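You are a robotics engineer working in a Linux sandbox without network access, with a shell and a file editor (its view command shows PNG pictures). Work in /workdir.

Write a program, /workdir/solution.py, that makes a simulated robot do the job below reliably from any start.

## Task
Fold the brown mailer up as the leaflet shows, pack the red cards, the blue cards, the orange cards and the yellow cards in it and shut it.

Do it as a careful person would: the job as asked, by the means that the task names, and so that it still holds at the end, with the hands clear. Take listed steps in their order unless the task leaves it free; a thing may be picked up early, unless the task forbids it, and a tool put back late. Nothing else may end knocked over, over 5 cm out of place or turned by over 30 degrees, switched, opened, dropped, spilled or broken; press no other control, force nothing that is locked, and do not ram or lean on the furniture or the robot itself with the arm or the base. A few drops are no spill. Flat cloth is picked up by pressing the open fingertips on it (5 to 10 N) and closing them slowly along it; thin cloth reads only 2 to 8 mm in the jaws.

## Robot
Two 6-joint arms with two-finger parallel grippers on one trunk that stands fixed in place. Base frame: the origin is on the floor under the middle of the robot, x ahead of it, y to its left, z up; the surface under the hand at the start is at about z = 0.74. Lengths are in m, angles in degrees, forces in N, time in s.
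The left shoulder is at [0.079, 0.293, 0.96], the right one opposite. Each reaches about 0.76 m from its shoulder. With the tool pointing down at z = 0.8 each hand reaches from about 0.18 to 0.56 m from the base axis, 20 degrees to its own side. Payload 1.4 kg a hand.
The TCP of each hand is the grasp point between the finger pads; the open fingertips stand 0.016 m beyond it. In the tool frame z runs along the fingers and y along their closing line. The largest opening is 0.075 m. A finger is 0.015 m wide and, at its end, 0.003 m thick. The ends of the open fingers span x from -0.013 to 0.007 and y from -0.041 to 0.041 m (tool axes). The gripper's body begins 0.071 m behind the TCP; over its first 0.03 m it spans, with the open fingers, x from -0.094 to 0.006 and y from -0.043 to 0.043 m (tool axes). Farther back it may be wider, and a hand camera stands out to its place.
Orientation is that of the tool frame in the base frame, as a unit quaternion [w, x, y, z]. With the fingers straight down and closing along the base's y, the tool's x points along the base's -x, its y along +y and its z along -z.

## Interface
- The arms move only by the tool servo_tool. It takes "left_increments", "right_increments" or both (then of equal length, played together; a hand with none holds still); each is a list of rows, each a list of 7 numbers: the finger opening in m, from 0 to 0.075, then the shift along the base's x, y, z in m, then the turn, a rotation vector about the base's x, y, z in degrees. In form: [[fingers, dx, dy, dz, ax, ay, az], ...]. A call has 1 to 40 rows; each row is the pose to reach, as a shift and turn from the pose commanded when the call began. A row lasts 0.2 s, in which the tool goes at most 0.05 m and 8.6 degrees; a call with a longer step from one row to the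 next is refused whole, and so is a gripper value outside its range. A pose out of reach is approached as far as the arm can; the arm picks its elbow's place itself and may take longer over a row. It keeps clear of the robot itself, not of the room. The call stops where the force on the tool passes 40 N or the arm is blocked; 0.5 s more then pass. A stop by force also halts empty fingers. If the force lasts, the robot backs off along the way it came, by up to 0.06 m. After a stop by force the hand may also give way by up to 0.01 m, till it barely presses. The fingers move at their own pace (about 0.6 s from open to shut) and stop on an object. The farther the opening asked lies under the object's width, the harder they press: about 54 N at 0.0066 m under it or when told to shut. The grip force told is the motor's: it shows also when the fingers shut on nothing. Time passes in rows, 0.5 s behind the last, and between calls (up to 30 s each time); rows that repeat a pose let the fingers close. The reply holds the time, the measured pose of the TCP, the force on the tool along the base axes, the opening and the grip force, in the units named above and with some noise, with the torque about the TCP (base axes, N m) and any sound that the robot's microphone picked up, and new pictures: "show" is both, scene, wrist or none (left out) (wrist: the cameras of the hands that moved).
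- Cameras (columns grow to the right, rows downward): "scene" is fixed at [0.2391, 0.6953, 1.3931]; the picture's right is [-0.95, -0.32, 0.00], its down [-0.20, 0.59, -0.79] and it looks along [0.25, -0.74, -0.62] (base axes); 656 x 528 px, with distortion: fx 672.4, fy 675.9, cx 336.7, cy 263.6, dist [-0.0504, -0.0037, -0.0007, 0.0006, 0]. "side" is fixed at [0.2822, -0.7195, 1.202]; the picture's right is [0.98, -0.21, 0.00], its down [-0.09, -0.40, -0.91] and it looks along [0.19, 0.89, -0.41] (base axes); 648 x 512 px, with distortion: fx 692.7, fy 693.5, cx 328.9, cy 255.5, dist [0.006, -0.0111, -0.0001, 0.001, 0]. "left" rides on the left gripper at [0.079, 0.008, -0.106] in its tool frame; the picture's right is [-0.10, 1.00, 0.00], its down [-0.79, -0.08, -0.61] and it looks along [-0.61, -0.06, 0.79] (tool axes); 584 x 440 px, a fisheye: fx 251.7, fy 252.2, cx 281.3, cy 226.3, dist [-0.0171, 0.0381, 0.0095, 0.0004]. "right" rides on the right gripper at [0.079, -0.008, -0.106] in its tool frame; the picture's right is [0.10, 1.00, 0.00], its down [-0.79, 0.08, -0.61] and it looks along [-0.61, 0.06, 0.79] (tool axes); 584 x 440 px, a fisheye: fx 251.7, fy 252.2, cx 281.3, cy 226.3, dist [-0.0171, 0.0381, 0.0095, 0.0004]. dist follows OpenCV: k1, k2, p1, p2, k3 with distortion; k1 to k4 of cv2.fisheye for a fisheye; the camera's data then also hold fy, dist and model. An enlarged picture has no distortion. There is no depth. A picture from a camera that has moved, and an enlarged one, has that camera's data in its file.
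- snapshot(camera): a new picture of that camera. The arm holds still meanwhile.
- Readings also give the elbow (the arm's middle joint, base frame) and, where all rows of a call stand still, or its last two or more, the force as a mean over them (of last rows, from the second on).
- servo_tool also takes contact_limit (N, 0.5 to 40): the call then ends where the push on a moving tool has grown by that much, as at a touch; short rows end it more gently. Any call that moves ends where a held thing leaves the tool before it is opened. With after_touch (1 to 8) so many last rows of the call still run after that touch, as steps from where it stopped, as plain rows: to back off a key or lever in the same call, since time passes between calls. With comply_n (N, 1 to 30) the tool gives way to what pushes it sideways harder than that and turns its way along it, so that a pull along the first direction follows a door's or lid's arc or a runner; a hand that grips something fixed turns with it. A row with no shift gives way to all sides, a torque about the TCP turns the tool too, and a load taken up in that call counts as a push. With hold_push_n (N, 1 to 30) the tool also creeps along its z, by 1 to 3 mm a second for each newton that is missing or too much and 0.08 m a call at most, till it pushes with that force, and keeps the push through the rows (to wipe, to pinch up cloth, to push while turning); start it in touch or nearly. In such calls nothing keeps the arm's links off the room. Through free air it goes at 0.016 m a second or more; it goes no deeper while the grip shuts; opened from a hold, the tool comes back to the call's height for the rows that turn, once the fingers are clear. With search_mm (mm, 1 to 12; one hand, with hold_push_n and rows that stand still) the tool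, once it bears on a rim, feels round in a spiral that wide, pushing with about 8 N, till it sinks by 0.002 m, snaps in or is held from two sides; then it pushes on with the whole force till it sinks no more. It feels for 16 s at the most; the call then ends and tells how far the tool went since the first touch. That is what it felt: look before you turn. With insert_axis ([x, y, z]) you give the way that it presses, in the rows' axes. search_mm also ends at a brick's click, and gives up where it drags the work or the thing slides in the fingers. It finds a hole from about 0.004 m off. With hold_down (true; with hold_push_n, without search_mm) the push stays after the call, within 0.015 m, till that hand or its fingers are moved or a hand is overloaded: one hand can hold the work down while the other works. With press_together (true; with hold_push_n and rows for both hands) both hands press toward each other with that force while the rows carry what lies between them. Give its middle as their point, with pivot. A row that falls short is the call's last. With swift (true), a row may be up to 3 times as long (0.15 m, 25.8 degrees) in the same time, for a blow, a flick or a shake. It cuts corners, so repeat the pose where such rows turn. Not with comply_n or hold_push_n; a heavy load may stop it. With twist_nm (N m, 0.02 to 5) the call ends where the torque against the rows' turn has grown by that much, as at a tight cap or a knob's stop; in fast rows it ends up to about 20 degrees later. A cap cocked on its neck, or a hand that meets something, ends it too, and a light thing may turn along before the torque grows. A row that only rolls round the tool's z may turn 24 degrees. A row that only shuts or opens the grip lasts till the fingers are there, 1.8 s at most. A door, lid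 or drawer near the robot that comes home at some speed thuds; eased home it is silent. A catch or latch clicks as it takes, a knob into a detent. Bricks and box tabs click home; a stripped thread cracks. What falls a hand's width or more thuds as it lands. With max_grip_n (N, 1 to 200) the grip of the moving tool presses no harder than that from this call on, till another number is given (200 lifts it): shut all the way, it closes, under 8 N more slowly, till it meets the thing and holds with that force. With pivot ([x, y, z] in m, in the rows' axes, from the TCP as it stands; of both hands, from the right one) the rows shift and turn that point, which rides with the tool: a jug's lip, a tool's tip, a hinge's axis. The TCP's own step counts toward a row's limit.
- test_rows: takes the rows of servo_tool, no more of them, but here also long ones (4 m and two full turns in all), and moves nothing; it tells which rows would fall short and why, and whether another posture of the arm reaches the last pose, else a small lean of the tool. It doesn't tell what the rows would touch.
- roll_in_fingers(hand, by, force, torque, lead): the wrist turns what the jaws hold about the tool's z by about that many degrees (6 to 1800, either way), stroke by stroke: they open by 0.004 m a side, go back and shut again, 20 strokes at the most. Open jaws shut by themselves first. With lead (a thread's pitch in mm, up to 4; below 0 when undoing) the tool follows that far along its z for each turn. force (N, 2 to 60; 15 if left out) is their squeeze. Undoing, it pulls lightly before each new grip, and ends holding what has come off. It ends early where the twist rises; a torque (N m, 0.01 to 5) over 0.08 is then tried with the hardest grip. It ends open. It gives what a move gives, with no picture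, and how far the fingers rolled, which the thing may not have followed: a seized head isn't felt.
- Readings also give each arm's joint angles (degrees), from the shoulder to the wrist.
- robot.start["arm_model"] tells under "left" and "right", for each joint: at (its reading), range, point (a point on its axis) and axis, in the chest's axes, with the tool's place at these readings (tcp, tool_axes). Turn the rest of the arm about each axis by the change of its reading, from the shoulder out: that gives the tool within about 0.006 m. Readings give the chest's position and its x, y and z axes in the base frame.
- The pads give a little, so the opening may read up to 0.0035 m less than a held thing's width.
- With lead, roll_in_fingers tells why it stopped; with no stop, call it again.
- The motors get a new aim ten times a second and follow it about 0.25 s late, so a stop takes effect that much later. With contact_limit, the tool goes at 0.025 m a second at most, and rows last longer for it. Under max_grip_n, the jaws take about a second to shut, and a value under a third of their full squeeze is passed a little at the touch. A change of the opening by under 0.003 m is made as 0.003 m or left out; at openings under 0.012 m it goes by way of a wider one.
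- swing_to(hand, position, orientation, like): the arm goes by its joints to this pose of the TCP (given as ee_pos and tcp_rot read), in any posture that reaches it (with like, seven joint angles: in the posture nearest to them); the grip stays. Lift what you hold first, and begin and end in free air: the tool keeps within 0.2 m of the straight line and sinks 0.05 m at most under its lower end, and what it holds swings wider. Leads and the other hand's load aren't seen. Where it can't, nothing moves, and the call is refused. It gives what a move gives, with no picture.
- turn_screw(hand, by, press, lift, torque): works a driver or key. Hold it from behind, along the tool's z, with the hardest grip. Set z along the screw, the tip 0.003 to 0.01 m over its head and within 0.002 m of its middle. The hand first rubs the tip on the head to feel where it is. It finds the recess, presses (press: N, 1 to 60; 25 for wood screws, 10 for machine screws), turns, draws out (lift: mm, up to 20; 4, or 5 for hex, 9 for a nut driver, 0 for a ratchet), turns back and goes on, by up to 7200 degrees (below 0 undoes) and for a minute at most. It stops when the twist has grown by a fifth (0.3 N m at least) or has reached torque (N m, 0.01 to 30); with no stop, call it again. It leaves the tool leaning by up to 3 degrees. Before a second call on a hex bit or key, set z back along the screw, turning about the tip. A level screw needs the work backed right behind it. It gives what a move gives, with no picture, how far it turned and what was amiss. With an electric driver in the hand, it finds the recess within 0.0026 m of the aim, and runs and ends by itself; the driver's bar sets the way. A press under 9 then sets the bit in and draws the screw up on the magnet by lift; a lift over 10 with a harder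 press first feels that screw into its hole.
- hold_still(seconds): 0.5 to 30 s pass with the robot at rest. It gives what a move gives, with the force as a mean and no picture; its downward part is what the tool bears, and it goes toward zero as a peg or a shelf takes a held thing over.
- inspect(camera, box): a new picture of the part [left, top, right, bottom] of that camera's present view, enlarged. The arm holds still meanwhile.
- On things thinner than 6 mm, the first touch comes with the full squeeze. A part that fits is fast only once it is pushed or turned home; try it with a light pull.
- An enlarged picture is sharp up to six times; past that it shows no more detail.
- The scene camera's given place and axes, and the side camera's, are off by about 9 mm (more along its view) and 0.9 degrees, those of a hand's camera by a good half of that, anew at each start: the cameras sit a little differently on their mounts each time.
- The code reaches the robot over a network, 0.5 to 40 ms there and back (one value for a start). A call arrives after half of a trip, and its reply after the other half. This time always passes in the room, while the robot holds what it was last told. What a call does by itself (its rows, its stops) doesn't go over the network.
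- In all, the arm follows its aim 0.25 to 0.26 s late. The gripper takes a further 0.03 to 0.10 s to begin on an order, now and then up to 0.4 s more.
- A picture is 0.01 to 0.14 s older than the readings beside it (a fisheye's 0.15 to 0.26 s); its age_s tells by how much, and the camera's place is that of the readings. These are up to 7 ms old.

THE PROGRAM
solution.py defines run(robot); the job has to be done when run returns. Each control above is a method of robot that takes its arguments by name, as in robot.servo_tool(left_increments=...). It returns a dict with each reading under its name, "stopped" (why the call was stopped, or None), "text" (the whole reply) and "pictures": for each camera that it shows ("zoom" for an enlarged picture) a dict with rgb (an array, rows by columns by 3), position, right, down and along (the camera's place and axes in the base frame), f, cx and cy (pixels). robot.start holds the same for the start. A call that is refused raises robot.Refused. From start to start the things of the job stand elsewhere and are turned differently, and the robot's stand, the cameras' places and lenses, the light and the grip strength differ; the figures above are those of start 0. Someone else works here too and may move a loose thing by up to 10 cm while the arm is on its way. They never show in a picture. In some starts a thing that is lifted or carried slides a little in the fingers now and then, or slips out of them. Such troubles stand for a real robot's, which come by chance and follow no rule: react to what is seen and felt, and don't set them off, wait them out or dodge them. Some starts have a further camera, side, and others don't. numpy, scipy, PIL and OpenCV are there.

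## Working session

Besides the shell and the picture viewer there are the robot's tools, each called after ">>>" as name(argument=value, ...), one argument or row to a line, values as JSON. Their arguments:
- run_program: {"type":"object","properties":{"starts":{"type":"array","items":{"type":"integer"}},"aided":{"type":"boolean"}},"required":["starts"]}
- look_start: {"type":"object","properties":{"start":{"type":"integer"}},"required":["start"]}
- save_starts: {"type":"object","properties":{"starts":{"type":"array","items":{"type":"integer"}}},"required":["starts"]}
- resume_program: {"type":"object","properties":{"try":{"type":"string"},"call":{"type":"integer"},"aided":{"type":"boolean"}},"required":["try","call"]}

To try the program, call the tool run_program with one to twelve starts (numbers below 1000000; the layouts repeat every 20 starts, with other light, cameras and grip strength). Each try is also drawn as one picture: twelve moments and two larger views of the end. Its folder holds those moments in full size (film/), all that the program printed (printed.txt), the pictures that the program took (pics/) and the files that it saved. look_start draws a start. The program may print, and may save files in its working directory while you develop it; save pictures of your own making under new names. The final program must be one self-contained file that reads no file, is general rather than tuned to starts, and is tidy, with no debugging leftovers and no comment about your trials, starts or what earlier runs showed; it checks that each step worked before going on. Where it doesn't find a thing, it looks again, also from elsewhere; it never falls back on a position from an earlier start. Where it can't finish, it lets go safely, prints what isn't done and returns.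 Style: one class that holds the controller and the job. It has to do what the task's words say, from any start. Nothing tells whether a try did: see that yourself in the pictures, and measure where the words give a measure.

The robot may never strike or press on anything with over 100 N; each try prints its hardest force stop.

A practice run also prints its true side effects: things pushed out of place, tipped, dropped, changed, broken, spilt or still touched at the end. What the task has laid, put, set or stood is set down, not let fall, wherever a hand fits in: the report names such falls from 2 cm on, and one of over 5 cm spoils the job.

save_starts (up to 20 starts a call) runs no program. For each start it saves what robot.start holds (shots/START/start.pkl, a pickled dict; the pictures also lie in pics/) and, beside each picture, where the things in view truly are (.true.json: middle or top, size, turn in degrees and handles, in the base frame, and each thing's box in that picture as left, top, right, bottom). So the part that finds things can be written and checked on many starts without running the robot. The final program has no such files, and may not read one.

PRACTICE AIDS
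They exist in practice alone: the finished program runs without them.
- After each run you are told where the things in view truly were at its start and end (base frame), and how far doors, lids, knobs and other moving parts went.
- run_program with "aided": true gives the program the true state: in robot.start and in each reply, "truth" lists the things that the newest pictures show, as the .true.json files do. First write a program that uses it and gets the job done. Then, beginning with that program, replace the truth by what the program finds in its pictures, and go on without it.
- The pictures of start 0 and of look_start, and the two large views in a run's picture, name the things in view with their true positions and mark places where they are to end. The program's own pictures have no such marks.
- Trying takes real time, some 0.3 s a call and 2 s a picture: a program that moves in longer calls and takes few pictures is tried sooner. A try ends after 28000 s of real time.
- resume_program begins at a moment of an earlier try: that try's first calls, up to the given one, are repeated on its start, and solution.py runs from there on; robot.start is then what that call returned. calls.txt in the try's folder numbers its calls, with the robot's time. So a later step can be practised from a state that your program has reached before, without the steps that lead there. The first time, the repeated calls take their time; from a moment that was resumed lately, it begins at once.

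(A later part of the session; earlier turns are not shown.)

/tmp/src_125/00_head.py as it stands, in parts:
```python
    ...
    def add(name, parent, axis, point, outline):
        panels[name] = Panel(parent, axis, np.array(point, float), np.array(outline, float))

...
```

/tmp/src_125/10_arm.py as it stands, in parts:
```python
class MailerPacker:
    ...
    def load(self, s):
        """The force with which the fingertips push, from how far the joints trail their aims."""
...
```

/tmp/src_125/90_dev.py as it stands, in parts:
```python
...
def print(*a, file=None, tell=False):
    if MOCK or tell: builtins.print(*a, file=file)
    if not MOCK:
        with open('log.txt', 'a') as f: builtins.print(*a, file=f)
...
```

```bash
cd /workdir && cat src/20_look.py src/90_dev.py
```

```text
    # ---- Seeing ----

    def posture(self, s):
        """The joint angles, with the gears' backlash on the side that they last moved from."""
        return self.joints(s) - BACKLASH * self.drive[s][1] / JOINT_LAG

    def eye(self, s, q):
        return nudged(self.stand @ self.chain(s, q + self.slack(s, q))[0] @ self.mount[s], self.trim[s][6:])

    def picture(self, camera):
        picture = self.robot.snapshot(camera=camera)['pictures'][camera]
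        return View(picture, materials(picture), camera_pose(picture), (9, 0.9))

    def view(self, s):
        return self.picture(HAND[s])._replace(eye=self.eye(s, self.posture(s)), play=(0.7, 0.2))

    def lookout(self, s, x, y, height, *tilt):
        R = lean(s, *tilt)
        return Way(pose(R, [x, np.clip(self.box[1, 3], -40, 40) + s * y, TABLE + height] - R @ TIP), 75, np.zeros(3))

    def tour(self, lookouts):
        """Takes each hand's camera round the lookouts; gives the hand, its posture and the view of each."""
        shots = []
        self.move({s: self.lookout(s, *lookouts[-1]) for s in HAND})
        for s in HAND:
            for place in lookouts:
                self.move({s: self.lookout(s, *place)}, speed=160, rest=1)
                shots.append((s, self.posture(s), self.view(s)))
        return shots

    def fit_arms(self, sights):
        """Sets the joints' offsets, the cameras' mounts, the trunk's stand and the blank's place so that
        each posture puts its camera where its picture of the blank was taken from."""
        box, spread = self.box, np.r_[12, 12, 1.2, 5, 0.5, 1, np.tile([1, 1, 1, 2, 2, 2, 4, 4, 5, 0.5, 0.5, 0.5], 2)]

        def errors(x):
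            y = x * spread
            self.box = nudged(box, [*y[:2], 0, 0, 0, y[2]])
            self.stand = hinge([*y[4:6], 0], np.array([380, 0, TABLE]), np.radians(1)) @ pose(np.eye(3), y[3] * W)
            self.trim = dict(zip(HAND, y[6:].reshape(2, 12)))
            gaps = [self.mount[s] @ inv(self.box @ seen) @ self.eye(s, q) @ inv(self.mount[s]) for s, q, seen in sights]
            return np.r_[np.ravel([np.r_[D[:3, 3], 3 * np.degrees(rotvec(D[:3, :3]))] for D in gaps]) / 0.6, x]

        fit = least_squares(errors, np.zeros(len(spread)), loss='soft_l1', f_scale=2, max_nfev=15)
        return 0.6 * np.linalg.norm(errors(fit.x)[:6 * len(sights)]) / np.sqrt(1 + 6 * len(sights))

    def sight(self, view, search):
        """The view with its camera where the flat blank's edges put it, or None if they do not show."""
        if search:
            seen = find_shape([view], self.box, {}, np.arange(-9, 10, 3), 60)
            view = view._replace(eye=self.box @ inv(seen) @ view.eye)
        view, = refine([view._replace(play=(15, 3))], self.box, {}, (0.01,) * 3, {}, REACHES if search else REACHES[2:])[2]
        evidence = support([view], self.box, {})
        return view if (evidence > 0.2).sum() > max(120, 3 * (evidence < -0.15).sum()) else None

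    def find_blank(self):
        """Finds the flat blank with the fixed cameras, which are each some centimetres off; gives the scene
        camera's pose in its frame."""
        views = [self.picture(camera) for camera in ('scene', 'side') if camera in self.robot.start['pictures']]
        rough = find_shape(views, pose(np.eye(3), [330, 0, TABLE + HALF]), {}, np.arange(-45, 46, 3), 220)
        seen = [find_shape([view], rough, {}, np.arange(-9, 10, 3), 80) for view in views]
        box, _, (scene,) = refine(views[:1], seen[0], {}, (10, 10, 3), {}, REACHES)
        self.box = blend(box, seen[-1], 0.4)
        return inv(box) @ scene.eye

    def calibrate(self):
        """The arms lie some degrees from their readings: measures that against the flat blank, which
        has to lie still meanwhile. Gives the views that it took."""
        for _ in range(4):
            scene = self.find_blank()
            shots = self.tour(LOOKOUTS)
            self.log('tour', [(s, q, view.picture) for s, q, view in shots])
            still = agreement([self.picture('scene')._replace(eye=self.box @ scene)], self.box, {})
            self.note('still', 100 * still)
            if still < 0.1:
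                continue
            for search in (True, False):
                views = [self.sight(view._replace(eye=self.eye(s, q)), search) for s, q, view in shots]
                sights = [(s, q, inv(self.box) @ view.eye) for (s, q, _), view in zip(shots, views) if view]
                error = self.fit_arms(sights)
            self.note('calibration', [sum(t[0] == s for t in sights) for s in HAND], error * 10)
            if error < 1.5 and all(sum(hand == s for hand, *_ in sights) > 6 for s in HAND):
                self.scene = self.box @ scene
                return [view._replace(eye=self.eye(s, q)) for s, q, view in shots]
        raise Setback('the flat blank is not to be seen')

    def survey(self, views):
        """Maps the table, the packs, and how high the other things stand."""
        green, paper = (sum(from_above(view, name, 0) for view in views) for name in ('table', 'paper'))
        self.table = table_top(grown(grown(green >= 7, -8), 12))
        self.ground = 60 * grown(grown(green < 2, -44), 48)
        self.find_packs(views)
        loose = grown(footprint(panel_corners(self.box, {}) + [pack_corners(T) for T in self.packs.values()]), 12)
        hidden = (green < 2) & ~loose & (GRID[..., 0] > GRID[self.table][:, 0].min() + 20)
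        other = grown(grown(hidden, -8), 8) & grown(self.table, -10)
        leaflet = 1.9 * CELL * np.cumsum(other & (paper >= 2) & (GRID[..., 0] > 550), 0)
        self.ground = np.max([36 * other, 60 * grown(other, -12), leaflet * grown(grown(leaflet, -20), 32),
                              125 * (GRID[..., 0] < 175)], 0)
        self.choose_stations()

    def choose_stations(self):
        """The lid is creased near the robot, the back wall where the table bears all of the base, the front wall
        where it bears a finger beyond that, and the rest far out; all with room for packs on both sides."""
        x, y, _ = GRID[self.table].T
        abreast = np.abs(x - 480) < 40
        left, right = y[abreast].max(), y[abreast & (y < -150) & (self.ground[self.table] > 0)].max(initial=y.min())
        middle = np.clip(np.clip(right + 320, left - 284, left - 256), -52, 80)
        self.edge = x[np.abs(y - middle) < 20].min()
        ahead = 275, np.clip(self.edge + 90, 275, 360), np.clip(self.edge + 176, 395, 460), 395
        self.near, self.borne, self.inland, self.far = (pose(np.eye(3), [x, middle, TABLE + HALF]) for x in ahead)
        self.station = self.near

    def find_packs(self, views, colours=COLOURS, within=150):
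        """Finds packs on the table, each near where it was last if that is known. Tells whether all were seen."""
        seen = True
        for colour in (colour for colour in colours if colour not in self.packed):
            near = covered([self.packs[colour]], within) if colour in self.packs else True
            T = find_pack(views, colour, self.table & (self.ground == 0) & near)
            if T is None:
                seen = False
            else:
                self.packs[colour] = T
        return seen

    def match(self, views, box, angles, creases):
        """The mailer's place and crease angles near the expected ones, and how well the views bear them out."""
        angles = {**angles, **self.locked}
        box, _, views = refine(views, box, angles, (8, 8, 3), {}, REACHES[1:6])
        for name in creases:
            angles[name] = scan_crease(views, box, angles, name)
        loose = {name: 3.0 for name in angles if name not in self.locked}
        box, angles, views = refine(views, box, angles, (3, 3, 1), loose, REACHES[3:])
        return Fit(agreement(views, box, angles), box, angles)

    def look(self, *creases, hands=HAND):
        """Finds the mailer and the packs anew, and measures the creases named."""
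        for ahead in (0, 80):
            self.park(*hands, ahead=ahead)
            views = [self.view(s) for s in hands] + [self.picture('scene')._replace(eye=self.scene, play=(1, 0.1))]
            self.log('look', ([(v.picture, v.eye, v.play) for v in views], self.box, dict(self.angles), creases))
            fit = self.match(views, self.box, self.angles, creases)
            for undone in (0, 1, 0.5):
                if fit.score < 0.75 * self.last_fit.score:
                    angles = {name: a + undone * (self.last_fit.angles.get(name, 0) - a) for name, a in self.angles.items()}
                    other = self.match(views, find_shape(views, self.box, angles, np.arange(-36, 37, 3), 140), angles, creases)
                    fit = other if other.score > fit.score + 0.03 else fit
            if np.linalg.norm((fit.box - self.box)[:2, 3]) > 15:
                fit = self.match(views, fit.box, fit.angles, creases)
            self.share = fit.score
            if fit.score > 0.15:
                self.last_fit, self.box, self.angles = fit, fit.box, dict(fit.angles)
                self.find_packs(views)
                return
            creases = self.loose_creases()
        raise Setback('the mailer is not to be seen')

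    def loose_creases(self):
        return [name for name in PANELS if name in self.angles and name not in self.locked]

import pickle, json, time, os
np.set_printoptions(precision=1, suppress=True, linewidth=170)
MOCK = False
import builtins
def print(*a, file=None, tell=False):
    if MOCK or tell: builtins.print(*a, file=file)
    if not MOCK:
        with open('log.txt', 'a') as f: builtins.print(*a, file=f)
CFG = json.load(open('/workdir/src/cfg.json'))
NAMES = {'front wall': 'front', 'back wall': 'back', 'lid': 'lid', 'tuck flap': 'flap', 'lid flap': 'flap', 'flap': 'flap'}
for _s in HAND:
    for _a, _b in (('back ear', 'back ear'), ('front ear', 'front ear'), ('outer wall', 'outer'), ('wall top', 'top'), ('inner wall', 'inner'), ('lid wing', 'wing')):
        NAMES[HAND[_s] + ' ' + _a] = (_b, _s)
def short(n): return n if isinstance(n, str) else ''.join(w[0] for w in n[0].split()) + 'LR'[n[1] < 0]
class Proxy:
    def __init__(s, robot): s._r = robot; s.n = 0; s.start = robot.start; s.Refused = robot.Refused
    def __getattr__(s, name):
        f = getattr(s._r, name)
        def g(**kw):
            s.n += 1; r = f(**kw)
            odd = [l for l in r['text'].split('\n') if name == 'servo_tool' and not l.startswith(('t:', 'left_', 'right_', 'chest', 'left joints allow', 'right joints allow', 'stops so far'))]
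            if odd: print('NOTE', s.n, [o[:230] for o in odd])
            F = [np.linalg.norm(r.get(h + '_wrist_force', 0)) for h in HAND.values()]
            if max(F) > 32 and name == 'servo_tool':
                import traceback; print('FORCE', s.n, np.round(F), [x.name for x in traceback.extract_stack()[-6:-3]])
            far = [l for l in r['text'].split('\n') if l.startswith('stops so far')]
            if far and far != getattr(s, 'far', None): s.far = far; print('STOPS', s.n, name, far, r['stopped'])
            if name in ('servo_tool', 'hold_still') and not MOCK and hasattr(s, 'job'):
                import traceback
                with open('moves.pkl', 'ab') as h: pickle.dump((s.n, [x.name for x in traceback.extract_stack()[-7:-2]], {k: v for k, v in r.items() if k not in ('pictures', 'truth')}, dict(s.job.aim), dict(s.job.drive), {k: tuple(w) for k, w in s.job.goal.items()}, s.job.box), h)
            if name == 'hold_still' and hasattr(s, 'job'): s.job.reading = r
            return r
        return g
class Dev(MailerPacker):
    def dev_hook(self, *a): pass
    def trace(self, panel, a, f, off):
        true = ''
        if CFG.get('truth', 1) and not MOCK and len(self.traced) % 3 == 2 and CFG.get('trace'): self.peek(None, at=apply(panel_poses(self.angles)[panel], PANELS[panel].point), cams=('scene',)); true = '=%.0f' % self.fresh.get(panel, -99) + (',%.0f,%.0f' % tuple(self.fresh.get((k, panel[1]), -99) for k in ('top', 'inner')) if panel[0] == 'outer' else '')
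        self.traced.append('%.0f%s/%.1f(%.0f,%.0f)' % (a, true, f, *off[:2]))
    def bend(self, s, panel, *a, **k):
        self.traced = []; r = super().bend(s, panel, *a, **k)
        if not MOCK: print('  B', short(panel), ' '.join(self.traced))
        return r
    def load(self, s): return np.full(3, 1e-9) * 0 + [0, 0, 1e-9] if MOCK else super().load(s)
    def log(self, tag, data):
        if not MOCK: pickle.dump(data, open('log_%03d_%s.pkl' % (self.robot.n, tag), 'wb'))
    def set_gauge(self):
        if MOCK or not CFG.get('truth', 1): return
        self.peek(None); self.gauge = self.box @ inv(self.true_box); D = inv(self.true_box) @ self.box
        print('gauge', D[:3, 3], '%.1f' % np.degrees(rotvec(D[:3, :3])[2]), 'near', self.near[:2, 3])
    def calibrate(self):
        if MOCK: self.tour(); return []
        return super().calibrate()
    def survey(self, views):
        if MOCK:
            self.__dict__.update(pickle.load(open('/workdir/tmp/maps/%d.pkl' % self.robot._r.tag, 'rb'))); self.choose_stations(); return
        super().survey(views); self.set_gauge()
        self.log('map', {k: getattr(self, k) for k in ('table', 'ground', 'near', 'far', 'packs', 'box')})
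    def find_packs(self, *a):
        if MOCK:
            self.packs.update({c: T for c, T in getattr(self, 'mock_packs', {}).items() if c not in self.packs and c not in self.packed}); return True
        old = dict(self.packs); r = super().find_packs(*a)
        for c in old:
            if np.linalg.norm((old[c] - self.packs[c])[:2, 3]) > 10: print('WARN moved', c, old[c][:2, 3].round(), self.packs[c][:2, 3].round(), '#%d' % self.robot.n)
        return r
    def view(self, s):
        return View(None, None, None, None) if MOCK else super().view(s)
    def set_down(self, s, carry, down):
        if CFG.get('misplace') and len(down) == 2 and (len(self.packed) + int(self.first['left_ee_pos'][0] * 1e4)) % 6 == 0:
            v = self.place(down[0])[1]; print('WARN misplace', len(self.packed)); down = [down[0], self.shifted(down[1], 15 * np.sign(v) * V)]
        return super().set_down(s, carry, down)
    def holds_pack(self, s): return MOCK or super().holds_pack(s)
    def look(self, *creases, hands=HAND):
        if MOCK:
            self.mock_packs = {**getattr(self, 'mock_packs', {}), **self.packs}; return self.park(*hands)
        super().look(*creases, hands=hands)
        if not CFG.get('truth', 1):
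            return print('#%d look %.2f' % (self.robot.n, self.share), self.box[:2, 3], '%.1f' % np.degrees(rotvec(self.box[:3, :3])[2]), ' '.join('%s %.0f' % (short(k), self.angles[k]) for k in creases), '{%s}' % ' '.join(map(short, creases)))
        box, angles, packs = self.box, dict(self.angles), dict(self.packs); self.peek(None)
        for k in angles:
            if k not in self.fresh: self.true_angles[k] = angles[k]
        D = inv(self.gauge @ self.true_box) @ box; T = self.true_angles
        print('#%d look %.2f at' % (self.robot.n, self.share), box[:2, 3].round(), '%.0f' % np.degrees(rotvec(box[:3, :3])[2]), 'err', D[:2, 3], '%.1f' % np.degrees(rotvec(D[:3, :3])[2]),
              ' '.join('%s %.0f' % (short(k), T.get(k, 0)) + '(%+.0f)' % (angles[k] - T.get(k, 0)) * (k in self.fresh) for k in angles if k in creases or abs(angles[k] - T.get(k, 0)) > 5.5), '{%s}' % ' '.join(map(short, creases)))
        self.log('truth', (self.gauge @ self.true_box, dict(T), set(self.fresh), {c: self.seen.get(c + ' cards') for c in COLOURS}, self.gauge))
        if CFG.get('truth', 1) == 2: self.box = self.gauge @ self.true_box; self.angles = {k: T.get(k, 0) for k in angles}
    def note(self, *a): print(*[np.round(x, 1) if isinstance(x, (float, np.ndarray)) else x for x in a])
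    def zoom(self, cam, half=190, at=(30, 0, 45)):
        p = self.first['pictures'][cam]
        C = pose(np.stack([p['right'], p['down'], p['along']], 1), 1000 * np.array(p['position']))
        P = apply(inv(C) @ self.box, at); u = P[:2] / P[2] * p['f'] + [p['cx'], p['cy']]; r = half * p['f'] / P[2]; h, w = p['rgb'].shape[:2]
        out = self.robot.inspect(camera=cam, box=[int(max(0, u[0] - r)), int(max(0, u[1] - r * .8)), int(min(w, u[0] + r)), int(min(h, u[1] + r * .8))])
        if not MOCK: cv2.imwrite('z%d.jpg' % self.robot.n, out['pictures']['zoom']['rgb'][..., ::-1])
        return out
    def peek(self, tag, half=230, at=(50, 0, 45), cams=('scene', 'side')):
        if MOCK or not CFG.get('truth', 1): return
        A, seen = {}, {}
        for cam in cams:
            if cam not in self.first['pictures']: continue
            for t in self.zoom(cam, half, at).get('truth') or []:
                seen[t['name']] = t
                if 'now' in t: A[NAMES.get(t['name'][13:], t['name'])] = t['now']
        self.fresh = A; self.true_angles = {**getattr(self, 'true_angles', {}), **A}; self.seen = {**getattr(self, 'seen', {}), **seen}
        m = seen.get('brown mailer'); where = ''
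        if m:
            self.true_box = self.box_of(seen); D = inv(self.box) @ self.gauge @ self.true_box
            where = 'off %s %.1f tilt %s' % (D[:2, 3], np.degrees(rotvec(D[:3, :3])[2]), m['tilt'])
        old = getattr(self, 'told', {}); self.told = dict(self.true_angles)
        if tag: print('#%d t%.0f %s:' % (self.robot.n, self.reading['t'], tag), ' '.join('%s %.0f' % (short(k), v) for k, v in sorted(A.items(), key=lambda kv: short(kv[0])) if abs(v - old.get(k, 0)) > 2), where)
    def tell(self, tag, s):
        if MOCK or not CFG.get('truth', 1): return
        D = inv(self.box) @ self.gauge @ self.true_box
        print('   #%d %s:' % (self.robot.n, tag), ' '.join('%s %.0f' % (short(k), self.fresh[k]) for k in ('front', 'back', *((n, s) for n in ('front ear', 'back ear', 'outer', 'top', 'inner'))) if k in self.fresh), D[:2, 3].round(), '%.0f' % np.degrees(rotvec(D[:3, :3])[2]), 'tilt', self.seen['brown mailer']['tilt'])
    def tips(self, s, point=(0, 0, 8), r=95):
        p = self.first['pictures'][HAND[s]]; u = project(p, apply(inv(self.mount[s]), point))
        out = self.robot.inspect(camera=HAND[s], box=[int(u[0] - r), int(u[1] - r * .6), int(u[0] + r), int(u[1] + r * .6)])
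        cv2.imwrite('z%d.jpg' % self.robot.n, out['pictures']['zoom']['rgb'][..., ::-1]); return self.robot.n
    def wrench(self, s, point):
        q = self.joints(s); T, P, A = self.chain(s, q)
        torque = (self.solve(s, self.aim[s], q)[0] - self.drive[s][1] - q) / SERVO_GIVE
        J = np.c_[np.cross(A, apply(T, point) - P) / 1000, A]; w = np.linalg.lstsq(J, torque, rcond=1e-3)[0]
        true = self.stand @ self.chain(s, q + self.slack(s, q) - DRIVE_GIVE * torque)[0]
        return self.box[:3, :3].T @ w[:3], self.box[:3, :3].T @ w[3:], inv(self.box) @ true, np.degrees(q)
    def box_of(self, seen):
        m = seen['brown mailer']; P, Q = [[0, 0]], [m['centre'][:2]]
        for n, t in seen.items():
            k = NAMES.get(n[13:])
            if k and 'pivot' in t:
                pn = PANELS[k]; T = panel_poses(self.true_angles)[pn.parent]
                if pn.parent == 'base' or (pn.parent in ('back', ) and abs(self.true_angles.get('back', 0)) < 1 and k == 'lid') or k[0] == 'top': P.append(apply(T, pn.point)[:2]); Q.append(t['pivot'][:2])
        P, Q = np.array(P, float), 1000 * np.array(Q); yaw = np.radians(m['yaw'] + 90)
        if len(P) > 2:
            p, q = P - P.mean(0), Q - Q.mean(0); y2 = np.arctan2((p[:, 0] * q[:, 1] - p[:, 1] * q[:, 0]).sum(), (p * q).sum()); yaw += np.clip(y2 - yaw, -0.009, 0.009)
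        R = rot(yaw * W); return pose(R, [*(Q.mean(0) - R[:2, :2] @ P.mean(0)), 741.5])
    def checkpoint(self, name):
        if MOCK: return
        pickle.dump(({k: ({s: tuple(w) for s, w in v.items()} if k == 'goal' else tuple(v) if k == 'last_fit' else v) for k, v in self.__dict__.items() if k not in ('robot', 'dev_hook')}, self.robot.n), open('ck_%s.pkl' % name, 'wb'))
        print('== checkpoint', name, 'call', self.robot.n)
def run(robot):
    robot = Proxy(robot)
    if CFG.get('resume'):
        ck, (d, robot.n) = min(((c, pickle.load(open('/workdir/runs/%s/ck_%s.pkl' % (r, c), 'rb'))) for r, c in CFG['resume']), key=lambda x: abs(x[1][0]['reading']['t'] - robot.start['t']))
        CFG['steps'] = CFG['steps'][CFG['steps'].index('@' + ck) + 1:]
        job = Dev.__new__(Dev); job.__dict__.update(d); job.robot = robot; job.reading = robot.start; job.goal = {s: Way(*w) for s, w in job.goal.items()}
        job.last_fit = Fit(*d.get('last_fit', (0.5, job.box, dict(job.angles))))
        job.drags = d.get('drags', [])
        if 'inland' not in d: st = job.station; job.choose_stations(); job.station = st if st[0, 3] > 390 else job.near
    else:
        job = Dev(robot); job.first = robot.start; job.true_angles = {}
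        job.gauge = np.eye(4)
        if MOCK: job.box = job.box_of({t['name']: t for t in robot.start['truth']})
        job.log('start', robot.start)
    env = dict(globals(), j=job); robot.job = job
    for i, step in enumerate(CFG['steps']):
        if step.startswith('@'): job.checkpoint(step[1:])
        else:
            try: exec(open('/workdir/src/' + step[1:]).read() if step[0] == '<' else step, env)
            except Setback as e: print('SETBACK', robot.n, step, e, tell=True); break
            except Exception:
                import traceback; print('CRASH', robot.n, step, traceback.format_exc()[-600:], tell=True); break
    print('END call %d t %.0f' % (robot.n, job.reading['t']), tell=True)
```

```bash
cd /workdir && cat src/25_pack.py
```

```text
    # ---- Packs ----

    def obstacles(self, but):
        """Maps of how high things stand within reach of a finger and of the hand's bulk, without one pack."""
        things = panel_corners(self.box, self.angles) + [pack_corners(T) for colour, T in self.packs.items() if colour != but]
        heights = np.max([self.ground] + [footprint([P]) * (P[:, 2].max() - TABLE) for P in things], 0)
        return [TABLE + cv2.dilate(heights, cv2.getStructuringElement(cv2.MORPH_ELLIPSE, (n, n))) for n in (3, 13)]

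    def passable(self, s, ways, obstacles):
        """Whether the arm can go through the way points with its hand clear of things."""
        poses = [blend(a.pose, b.pose, t) for a, b in zip([self.goal[s]] + ways, ways) for t in (1 / 3, 2 / 3, 1)]
        fingers = finger_points(ways[-1].grip)[::3]
        for T in poses[::-1]:
            F, B = apply(T, fingers), apply(T, BULK[:, :3])
            if (F[:, 2] < on_map(obstacles[0], F)).any() or (B[:, 2] - BULK[:, 3] < on_map(obstacles[1], B) + 5).any():
                return False
        q, (low, high) = self.joints(s), self.arm[s]['range'].T
        for T in poses:
            q, reached = self.solve(s, T, q)
            if not reached or (np.minimum(q - low, high - q) < JOINT_MARGIN).any():
                return False
        return True

    def side_of(self, T):
        return LEFT if T[1, 3] > self.station[1, 3] else RIGHT

    def nearer_hand(self):
        return LEFT if self.box[1, 3] > 0 else RIGHT

    def grasp(self, s, T, tilt, grip=59.0):
        """The way point with the fingers astride a pack, leaning along it."""
        R = T[:3, :3] @ lean(s, 0, tilt)
        return Way(pose(R, apply(T, 3 * W) - R @ (TIP - 6 * W)), grip, np.zeros(3))

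    def reach(self, s, T, tilt):
        grasp = self.grasp(s, T, tilt)
        return self.route(s, self.shifted(grasp, LOW * W), 150) + [grasp]

    def grasps(self, T, tilts, obstacles):
        """The hands, the pack's poses (it is the same after half a turn) and the tilts that would do."""
        for s in (self.side_of(T), -self.side_of(T)):
            for tilt in tilts:
                for held in sorted((T, nudged(T, 180 * np.r_[0, 0, 0, W])), key=lambda T: -T[0, 0] + s * T[1, 0]):
                    if self.passable(s, self.reach(s, held, tilt), obstacles):
                        yield s, held, tilt

    def busy(self):
        """Where the blank and the hands need the table while the mailer is folded."""
        x, y = self.inland[:2, 3]
        zones = ((200, x + 73, -228, 228), (360, 420, -262, 262), (200, x + 120, -158, 158), (200, 600, -155, 0),
                 (200, 800, -120, 120))
        sweep = [P for t in np.linspace(0, 1, 5) for P in panel_corners(blend(self.box, self.station, t), self.angles)]
        return footprint([[(a, y + b) for a in zone[:2] for b in zone[2:]] for zone in zones] + sweep) > 0

    def spots(self, s, taken, toward):
        """Poses for a pack on the free table: near a point, and turned so that the hand can lean outward."""
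        nearest = 360 if len(self.built()) < 2 else 280
        free = grown(self.table, -4) & ~grown(taken | grown(self.ground, 4), 6) & (GRID[..., 0] > nearest)
        tight = sum(grown(self.ground, margin) for margin in (14, 18, 22))
        outline = PACK * [(x, y, 0) for x in np.linspace(-1, 1, 7) for y in np.linspace(-1, 1, 5)]
        places, found = GRID[::2, ::2][free[::2, ::2]] + PACK[2] * W, []
        for swing in range(-30, 91, 15):
            R = turn(W, -s * swing)
            fit = places[on_map(free, places[:, None] + outline @ R.T).all(1)]
            cost = np.linalg.norm(fit[:, :2] - toward, axis=1) + 0.3 * abs(swing) + np.maximum(0, fit[:, 0] - 580 + abs(swing))
            cost += 12 * on_map(tight, fit[:, None] + outline @ R.T).max(1)
            found += [(cost[i], pose(R, fit[i])) for i in np.argsort(cost)[:150:6]]
        return [P for _, P in sorted(found, key=lambda spot: spot[0])]

    def pick(self, colour, s, held, tilt):
        """Tells whether the pack was still there and is now in the fingers."""
        self.make_room(s)
        *ways, above, _ = self.reach(s, held, tilt)
        self.move({s: ways + [self.raised(above, 62)]}, speed=160, rest=1)
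        if not self.find_packs([self.view(s)], [colour], 40):
            return False
        T = self.packs[colour]
        T = T if T[:3, 0] @ held[:3, 0] > 0 else nudged(T, 180 * np.r_[0, 0, 0, W])
        self.note('pick', colour, s, tilt, (T - held)[:2, 3])
        obstacles = self.obstacles(colour)
        grasps = [self.grasp(s, T, tilt, grip) for grip in (74, 66, 59)]
        clear = [way for way in grasps if self.passable(s, [self.shifted(way, 18 * W), way], obstacles)]
        if not clear and np.linalg.norm(apply(T, 30 * U) - apply(held, 30 * U)) > 12:
            return False
        grasp = (clear + grasps[-1:])[0]
        self.move({s: [self.goal[s]._replace(grip=grasp.grip), self.shifted(grasp, 18 * W)]}, speed=80, rest=1)
        self.settle(s, 2)
        self.move({s: grasp}, speed=50, rest=1)
        self.settle(s, 2.5)
        self.note('grasp', grasp.grip, self.lag(s))
        if self.lag(s)[2] > -9:
            self.move({s: grasp._replace(grip=0)}, speed=400, rest=6, max_grip_n=12)
        if self.holds_pack(s):
            self.move({s: self.shifted(self.goal[s], LOW * W)}, speed=60)
            return True
        self.move({s: [grasp] * 4 + [self.shifted(grasp, 30 * W)]}, speed=100, max_grip_n=200)
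        return False

    def holds_pack(self, s):
        self.note('opening', self.opening(s))
        return 38 < self.opening(s) < 52

    def carrying_height(self, start, end):
        """A pack is carried low, so that it would not fall far, unless something stands on its track."""
        track = footprint([np.r_[pack_corners(start, -12), pack_corners(end, -12)]]) > footprint([pack_corners(start)])
        return HIGH if (self.ground[track] > 20).any() else LOW

    def set_down(self, s, carry, down):
        """Carries a pack through the way points and lays it down; if something is in its way, lays it back
        where it was. Tells whether it got there."""
        start = self.goal[s]
        carry = [self.shifted(start, max(0, (carry[0].pose - start.pose)[2, 3]) * W)] + carry
        self.move({s: carry}, speed=100, rest=1)
        free = self.settle(s) < 12
        if not free:
            self.move({s: carry[::-1] + [start]}, speed=100, rest=1)
            down = [self.shifted(start, -LOW * W)]
        held = self.holds_pack(s)
        if held:
            self.move({s: down + [self.shifted(down[-1], push=-1.5 * W)]}, speed=40, rest=1)
        self.let_go(s)
        return free and held

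    def let_go(self, s):
        free = self.shifted(self.goal[s], grip=52)
        self.move({s: free}, speed=400, rest=3, max_grip_n=200)
        self.move({s: drawn_back(free, 70)}, speed=70)

    def shifts(self, colour, taken, rise, toward=None):
        """How a pack can be carried, that high, off the taken part of the table: toward a point, or else not far."""
        obstacles = self.obstacles(colour)
        taken = taken | covered([T for name, T in self.packs.items() if name != colour], 8)
        for s, held, tilt in islice(self.grasps(self.packs[colour], TILTS, obstacles), 3):
            reach, spots = self.reach(s, held, tilt), self.spots(s, taken, toward or held[:2, 3])
            for spot in (spot for spot in spots if self.carrying_height(held, spot) <= rise):
                down = self.grasp(s, spot, tilt)
                ways = [self.shifted(down, rise * W), self.shifted(down, 10 * W), down]
                if self.passable(s, [*reach, self.shifted(reach[-1], rise * W), *ways, drawn_back(down, 70)], obstacles):
                    yield Shift(colour, s, held, tilt, spot, [way._replace(grip=0) for way in ways])

    def shift_pack(self, colour, s, held, tilt, spot, ways):
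        self.note('shift', colour, held[:2, 3], spot[:2, 3], np.degrees(rotvec(spot[:3, :3])[2]), (ways[0].pose - ways[2].pose)[2, 3])
        if self.pick(colour, s, held, tilt) and self.set_down(s, ways[:-1], ways[-1:]):
            self.packs[colour] = spot
        else:
            self.lay_flat(colour)

    def move_pack(self, colour, *where):
        """Carries a pack off the taken part of the table, or else draws it into the open. Tells whether there was a way."""
        for shift in self.shifts(colour, *where):
            self.shift_pack(*shift)
            return True
        obstacles = self.obstacles(colour)
        return not any(self.grasps(self.packs[colour], TILTS, obstacles)) and self.drag_pack(colour, obstacles)

    def touch(self, s, T, tilt, beyond, rise=0.0):
        """The way point with the fingertip's lowest corner on a pack, that far beyond its middle."""
        R = lean(s, *tilt)
        return Way(pose(R, T[:3, 3] + (beyond, 0, PACK[2] + rise) - R @ (TIP - np.clip(R[2] * (15, 5, 0), -6, 6))), 0)

    def reach_over(self, s, T, how):
        return self.route(s, self.touch(s, T, *how, 10), 150)

    def touches(self, s, colour, obstacles):
        """The tilts and spots that would do: first those tried least, near the middle, that do not stretch the arm."""
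        def cost(how):
            elbow = np.degrees(self.solve(s, self.touch(s, T, *how).pose, self.joints(s))[0][2])
            return 20 * self.drags.count((colour, how[0])) - 2 * how[1] - min(elbow, 50)

        T, ways = self.packs[colour], product(DRAG_TILTS, (3, -5, -12))
        return sorted((how for how in ways if self.passable(s, self.reach_over(s, T, how), obstacles)), key=cost)

    def plan_drag(self, s, colour, obstacles):
        """How to touch a pack and the pose that it can be drawn to, or None."""
        def distance(P):
            return np.linalg.norm(P[:2, 3] - self.handy(s))

        T = self.packs[colour]
        here, borne, touches = covered([T], 8), grown(self.table, -12), self.touches(s, colour, obstacles)
        goals = [nudged(T, [*far * turn(W, a)[0], 0, 0, 0]) for far in range(30, 210, 25) for a in range(0, 360, 10)]
        for goal in sorted(goals, key=distance)[:120]:
            track, heading = footprint([np.r_[pack_corners(T), pack_corners(goal)]]) > here, unit((goal - T)[:3, 3])
            if (obstacles[0][track] > TABLE).any() or not borne[covered([goal])].all():
                continue
            if distance(goal) > distance(T) - 40 and not any(self.grasps(goal, TILTS, obstacles)):
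                continue
            for how in touches:
                stays_flat = (np.abs((how[1] * U + 11 * heading) @ T[:3, :3]) < PACK - 5).all()
                if stays_flat and self.passable(s, self.reach_over(s, T, how) + [self.touch(s, goal, *how, 10)], obstacles):
                    self.note('plan', colour, T[:2, 3], goal[:2, 3], how)
                    return how, goal

    def drag_pack(self, colour, obstacles):
        """Looks closely at a pack that no hand can grasp, and draws it into the open. Tells whether there was a way."""
        s = self.side_of(self.packs[colour])
        plan = self.plan_drag(s, colour, obstacles)
        if not plan:
            return False
        self.make_room(s)
        above = self.touch(s, self.packs[colour], *plan[0], 10)
        self.move({s: self.route(s, self.raised(above, 55), 150)}, speed=160, rest=1)
        if self.find_packs([self.view(s)], [colour], 40):
            how, goal = self.plan_drag(s, colour, obstacles) or plan
            self.note('drag', colour)
            self.drags.append((colour, how[0]))
            height = 0 if how[0] == plan[0][0] else 150
            self.drag(s, self.touch(s, self.packs[colour], *how), self.touch(s, goal, *how), 5, height)
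            self.packs[colour] = goal
        return True

    def drag(self, s, on, there, force, height):
        """Comes from a height, presses a fingertip on a pack and draws it along."""
        press = -force * W
        pull = press + 0.55 * force * unit((there.pose - on.pose)[:3, 3])
        self.move({s: self.route(s, self.shifted(on, 10 * W), height)}, speed=100, rest=1)
        self.settle(s, 3)
        self.move({s: [on, on._replace(push=press), on._replace(push=pull), there._replace(push=pull)]}, speed=50, rest=1)
        if self.lag(s)[2] < 7:
            self.catch_up(s)
        self.move({s: [there._replace(push=press), there, there, self.shifted(there, 30 * W)]}, speed=50)

    def lay_flat(self, colour):
        """Looks for a pack that got away, and draws it over by its top if it stands on an edge."""
        for _ in range(3):
            views = []
            for ahead in (80, 0):
                self.park(*HAND, ahead=ahead)
                views += [self.view(s) for s in HAND]
            self.log('flat', ([(v.picture, v.eye, v.play) for v in views], self.box, dict(self.angles), ()))
            T = find_pack(views, colour, self.table & (self.ground == 0), STANCES)
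            self.note('WARN lay flat', colour, *(() if T is None else (T[:3, 3], T[:3, 2] * 10)), '#%d' % self.robot.n)
            if T is None or T[2, 2] > 0.9:
                return
            s, obstacles, corners = self.side_of(T), self.obstacles(colour), pack_corners(T)
            top, normal = corners[corners[:, 2] > T[2, 3]].mean(0) - PACK[2] * W, unit(T[:3, 2] * (1, 1, 0))
            landing = min((top + 35 * normal, top - 35 * normal),
                          key=lambda P: 10 * on_map(obstacles[1], P) + np.linalg.norm(P[:2] - self.handy(s)))
            on, there = (pose(np.eye(3), top + t * (landing - top - 5 * W)) for t in (-0.15, 1.7))
            for tilt in DRAG_TILTS:
                if self.passable(s, self.reach_over(s, on, (tilt, 0)) + [self.touch(s, there, tilt, 0, 10)], obstacles):
                    self.make_room(s)
                    self.drag(s, self.touch(s, on, tilt, 0), self.touch(s, there, tilt, 0), 3, 150)
                    break

    def handy(self, s):
        """Where a hand picks up best."""
        return 430, self.station[1, 3] + s * 200

    def lying_on(self, taken):
        """The packs that lie on a part of the table, the farthest first."""
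        found = [colour for colour, T in self.packs.items() if (covered([T]) & grown(taken, -4)).any()]
        return sorted(found, key=lambda colour: -self.packs[colour][0, 3])

    def evict(self, taken, rise, but=None):
        """Moves one of the packs off a part of the table. Tells whether there was a way."""
        return any(self.move_pack(colour, taken, rise) for colour in self.lying_on(taken) if colour != but)

    def beside(self, colour, others):
        return [other for other in others if self.side_of(self.packs[other]) == self.side_of(self.packs[colour])]

    def leaves_room(self, shift, busy):
        """Whether the other packs on that side can be carried low off the busy part of the table afterward."""
        packs, self.packs = self.packs, {**self.packs, shift.colour: shift.spot}
        taken = busy | covered([shift.spot], 12)
        room = all(any(self.shifts(colour, taken, LOW)) for colour in self.beside(shift.colour, self.lying_on(busy)))
        self.packs = packs
        return room

    def clear_table(self):
        """Moves the packs that lie in the way of the folding; where there is no room, first their neighbours."""
        for _ in range(10):
            busy = self.busy()
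            crowding = self.lying_on(busy)
            neighbours = [colour for colour in self.packs if colour not in crowding and self.beside(colour, crowding)]
            shifts = (shift for colour in crowding + neighbours for shift in islice(self.shifts(colour, busy, LOW), 0, 120, 2))
            shift = next((shift for shift in shifts if self.leaves_room(shift, busy)), None)
            if shift:
                self.shift_pack(*shift)
            elif not (self.evict(busy, LOW) or self.evict(busy, HIGH)):
                self.note('left crowding', crowding) if crowding else 0
                return
            self.look()

    def look_inside(self):
        """Finds the packs in the box from above it."""
        s = self.nearer_hand()
        self.make_room(s)
        self.move({s: self.route(s, self.way((-95, 0, 215), lean(s, 0, 16, 25), 75, self.mount[s][:3, 3]), 115)}, rest=1)
        view, floor = self.view(s), footprint(panel_corners(self.box, {})[:1]) > 0
        self.log('inside', ([(view.picture, view.eye, view.play)], self.box, dict(self.angles), ()))
        for colour in COLOURS:
            T = None if MOCK else find_pack([view], colour, floor)
            if T is not None and on_map(floor, T[:3, 3]):
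                self.packed[colour] = inv(self.box) @ T
                self.packs.pop(colour, None)
        self.park(*HAND)
        self.note('inside', *[(c, T[:2, 3].round().tolist(), round(np.degrees(np.arctan(-T[0, 0] / T[1, 0])))) for c, T in self.packed.items()])

    def pack(self, colour):
        """Lays a pack in its quarter of the box. Tells whether a hand could get at it."""
        u, side, roll = QUARTERS[colour]
        for s, held, tilt in self.grasps(self.packs[colour], PACKING_TILTS, self.obstacles(colour)):
            def at(u, v, rise, roll=roll):
                T = pose(turn(V, roll) @ turn(W, -s * 90), [u, v, HALF + PACK[2] * cos(roll) + PACK[1] * sin(abs(roll)) + rise])
                return self.grasp(s, self.box @ T, tilt, 0)

            rise = self.carrying_height(held, nudged(self.box, [0, s * 200, PACK[2], 0, 0, -s * 90]))
            self.note('High', colour) if rise > 30 else 0
            carry = [at(0, s * 200, rise, 0), at(0, s * 165, HIGH, 0), at(u / 2, side * 41, 70), at(u, side * 41, 24)]
            if not (self.pick(colour, s, held, tilt) and self.set_down(s, carry, [at(u, side * 41, 4), at(u, side * 31 + 1, 0)])):
                self.lay_flat(colour)
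            self.look()
            self.look_inside()
            if MOCK: self.packed[colour] = pose(np.eye(3), [u + 11, side * 50, 10.5]); self.packs.pop(colour)
            return True
        return False

    def misplaced(self):
        """The packs in the box that lie in the way of the next, the wings or the flap."""
        return [colour for colour, T in self.packed.items()
                if abs(T[0, 3] - QUARTERS[colour][0] - 4) > 11 or abs(QUARTERS[colour][1] * (T[1, 3] - 1) - 32) > 8]

    def tidy(self, colour):
        """Draws a pack in the box to its place."""
        self.note('tidy', colour)
        u, s, roll = QUARTERS[colour]
        R = turn(V, roll) @ lean(s, 0, 26, 90)
        on, there = (self.way([*spot, HALF + 2 * PACK[2]], R, 0, CORNER) for spot in (self.packed[colour][:2, 3], (u, s * 33)))
        self.hold_wall(-s, 16)
        self.drag(s, on, there, 4, 115)
        self.lift_off(-s, slant=0)
        self.look()
        self.look_inside()
        if MOCK: self.packed[colour] = pose(np.eye(3), [u, s * 35, 10.5])
```

```bash
cd /workdir && cat full.sh b.sh tmp/ed.py tmp/mockall.sh && cat tmp/hw.py tmp/hw2.py && python3 - <<'E'
import pickle,numpy as np
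d=pickle.load(open('shots/0/start.pkl','rb'))
print(d['arm_model']['left']['range'])
E
```

```text
#!/bin/bash
# full.sh truth [first step index] [last] [resume json]
python3 - "$@" <<'P'
import sys,json,subprocess
S=["j.find_blank()","j.survey(j.calibrate())","j.look()","@cal","j.crease((\"wing\", LEFT), 83, partial(j.crease_wing, LEFT), 155)","@wing","j.crease_lid()","@lid","j.crease_walls()","@walls","j.crease_ears()","@ears","j.build_sides([RIGHT])","@side1","j.build_sides([LEFT])","@side2","j.pack_all()","@packed","j.close_box()","@end"]
a=sys.argv[1:]; cfg={}
if a[0]=='mock': S=["print(j.robot._r.tag);j.survey(0)"]+S[2:]
else: cfg['truth']=int(a[0]); cfg.update(json.loads(__import__('os').environ.get('X','{}')))
if len(a)>1 and a[1]!='-': S=S[:S.index('@'+a[1])+1]
if len(a)>2: cfg['resume']=[[x.split(':')[0].replace('_','_start'),x.split(':')[1]] for x in a[2:]]
subprocess.run(['./b.sh',json.dumps({**cfg,'steps':S})])
P
#!/bin/bash
# usage: b.sh 'json cfg'
cd /workdir/src && echo "$1" > cfg.json && cat [0-8]*.py 90_dev.py > ../solution.py && python3 -m py_compile ../solution.py
import glob
def _f(f,a):
    f='/workdir/src/%s.py'%{'F':'30_fold','A':'10_arm','P':'25_pack','L':'20_look','D':'90_dev','V':'05_vision','H':'00_head','C':'08_class'}.get(f,f)
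    return ([g for g in [f]+sorted(glob.glob('/workdir/src/*.py')) if a in open(g).read()]+[f])[0]
def sub(f,a,b,n=1):
    f=_f(f,a); s=open(f).read()
    if s.count(a)==0 or n and s.count(a)>1: return print('EDIT FAILED',s.count(a),a[:80])
    open(f,'w').write(s.replace(a,b))
def between(f,a,b,new):
    f=_f(f,a); s=open(f).read()
    if s.count(a)!=1: return print('EDIT FAILED',s.count(a),a[:80])
    i=s.index(a); k=s.index(b,i+1) if b else len(s); open(f,'w').write(s[:i]+new+s[k:])
cd /workdir; export OMP_NUM_THREADS=1
python3 dev/mock2.py ${1:-0,1,2,3,4,5,6,7,8,9} -v > tmp/a.txt 2>&1 & python3 dev/mock2.py ${2:-10,11,12,13,14,15,16,17,18,19} -v > tmp/b.txt 2>&1; wait
python3 - <<'P'
import re,collections
T=open('/workdir/tmp/a.txt').read()+open('/workdir/tmp/b.txt').read(); G=collections.defaultdict(dict); story=[]
for l in T.split('\n'):
    if l.startswith('!!'):
        m=re.match(r"!! (\d+) call \d+ (\[.*?\]) (\{.*)",l); w=[x for x in eval(m[2]) if not x.startswith(('insist','attempt','<','crease:','bend'))]
        for k,v in eval(m[3]).items():
            key=(' '.join(w[-2:]),k,str(v[1][1:])[:44] if 'card' not in k else ''); G[key][m[1]]=min(v[0],G[key].get(m[1],99))
    elif re.match(r'\d+$',l): story.append('\n'+l+':')
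    elif l.startswith(('shift','drag')): story.append(l[0]+l.split()[1][0])
    elif l.startswith(('SETBACK','CRASH','left','Trace','  File')) or 'Error' in l: story.append('<'+l[:150]+'>')
print(' '.join(story).replace('\n','| '))
for k,v in sorted(G.items()):
    if 'park' not in k[0] or 'ik' not in k[1]: print(*k,' '.join('%s:%d'%x for x in v.items()) if len(v)<7 else '%d layouts, min %d'%(len(v),min(v.values())))
P
import sys; sys.path.insert(0,'tmp')
from mv import *
import os
for a in sys.argv[1:]:
  for d in sorted(glob.glob('runs/%s*'%(a.replace('_','_start') if '_' in a else a+'_start'))):
    r=os.path.basename(d).replace('start',''); out=[]; last=None
    if not os.path.exists(d+'/ck_packed.pkl') or not os.path.exists(d+'/ck_cal.pkl'): continue
    rows={}
    for n,stack,j in states(r):
        k=[x for x in ('hold_wall','bend_lid','shut_lid') if x in stack]
        if k and j.goal[1].push[2]<-10:
            if k[0]=='hold_wall' and 'shut_lid' in rows: break
            rows.setdefault(k[0],[]).append(np.r_[j.tip(1,CORNER+2.5*V)-(-8,91,59.8)])
    print(r,rows['hold_wall'][-1],'| bend',np.min(rows['bend_lid'],0),np.max(rows['bend_lid'],0),'| shut',np.min(rows['shut_lid'],0),np.max(rows['shut_lid'],0))
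import sys; sys.path.insert(0,'tmp')
from mv import *
for n,stack,j in states(sys.argv[1]):
    if int(sys.argv[2])<=n<=int(sys.argv[3]):
        R=j.box[:3,:3].T
        print(n,stack[-2][:9],'L',j.tip(1,CORNER+2.5*V)-(-8,91,59.8),'push',R@j.goal[1].push,'| R',j.tip(-1).round(),'lag',j.lag(-1),'F',R@j.reading['right_wrist_force'],'%.0f'%j.opening(-1))
[[-148.0, 173.0], [-88.0, 118.0], [0.0, 0.0], [2.0, 175.0], [-88.0, 88.0], [2.0, 178.0], [-118.0, 118.0]]
```

```bash
cd /workdir && python3 - <<'E'
import pickle,glob,numpy as np,collections
R=np.array([[-148.0, 173.0], [-88.0, 118.0], [-9.0, 9.0], [2.0, 175.0], [-88.0, 88.0], [2.0, 178.0], [-118.0, 118.0]])
C=collections.defaultdict(set)
for d in sorted(glob.glob('runs/12[1246]_start*')):
    try: f=open(d+'/moves.pkl','rb')
    except: continue
    while True:
        try: n,stack,r,*_=pickle.load(f)
        except EOFError: break
        for h in ('left','right'):
            q=np.array(r[h+'_joint angles']); m=np.minimum(q-R[:,0],R[:,1]-q)
            for i in np.where(m<4)[0]: C[(stack[-3],stack[-2],h,int(i))].add(d[5:].replace('start','')+':%.0f'%m[i])
for k,v in sorted(C.items()): print(k,len(v),sorted(v)[:5])
E
```

```text
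('insist', 'back_off', 'left', 4) 3 ['126_329:3', '126_332:-0', '126_332:0']
('look', 'park', 'left', 4) 2 ['126_329:0', '126_332:0']
('look', 'park', 'right', 4) 2 ['122_246:-0', '122_246:0']
('set_down', 'let_go', 'right', 4) 1 ['122_246:3']
('shut', 'shut_lid', 'right', 4) 1 ['126_320:1']
```

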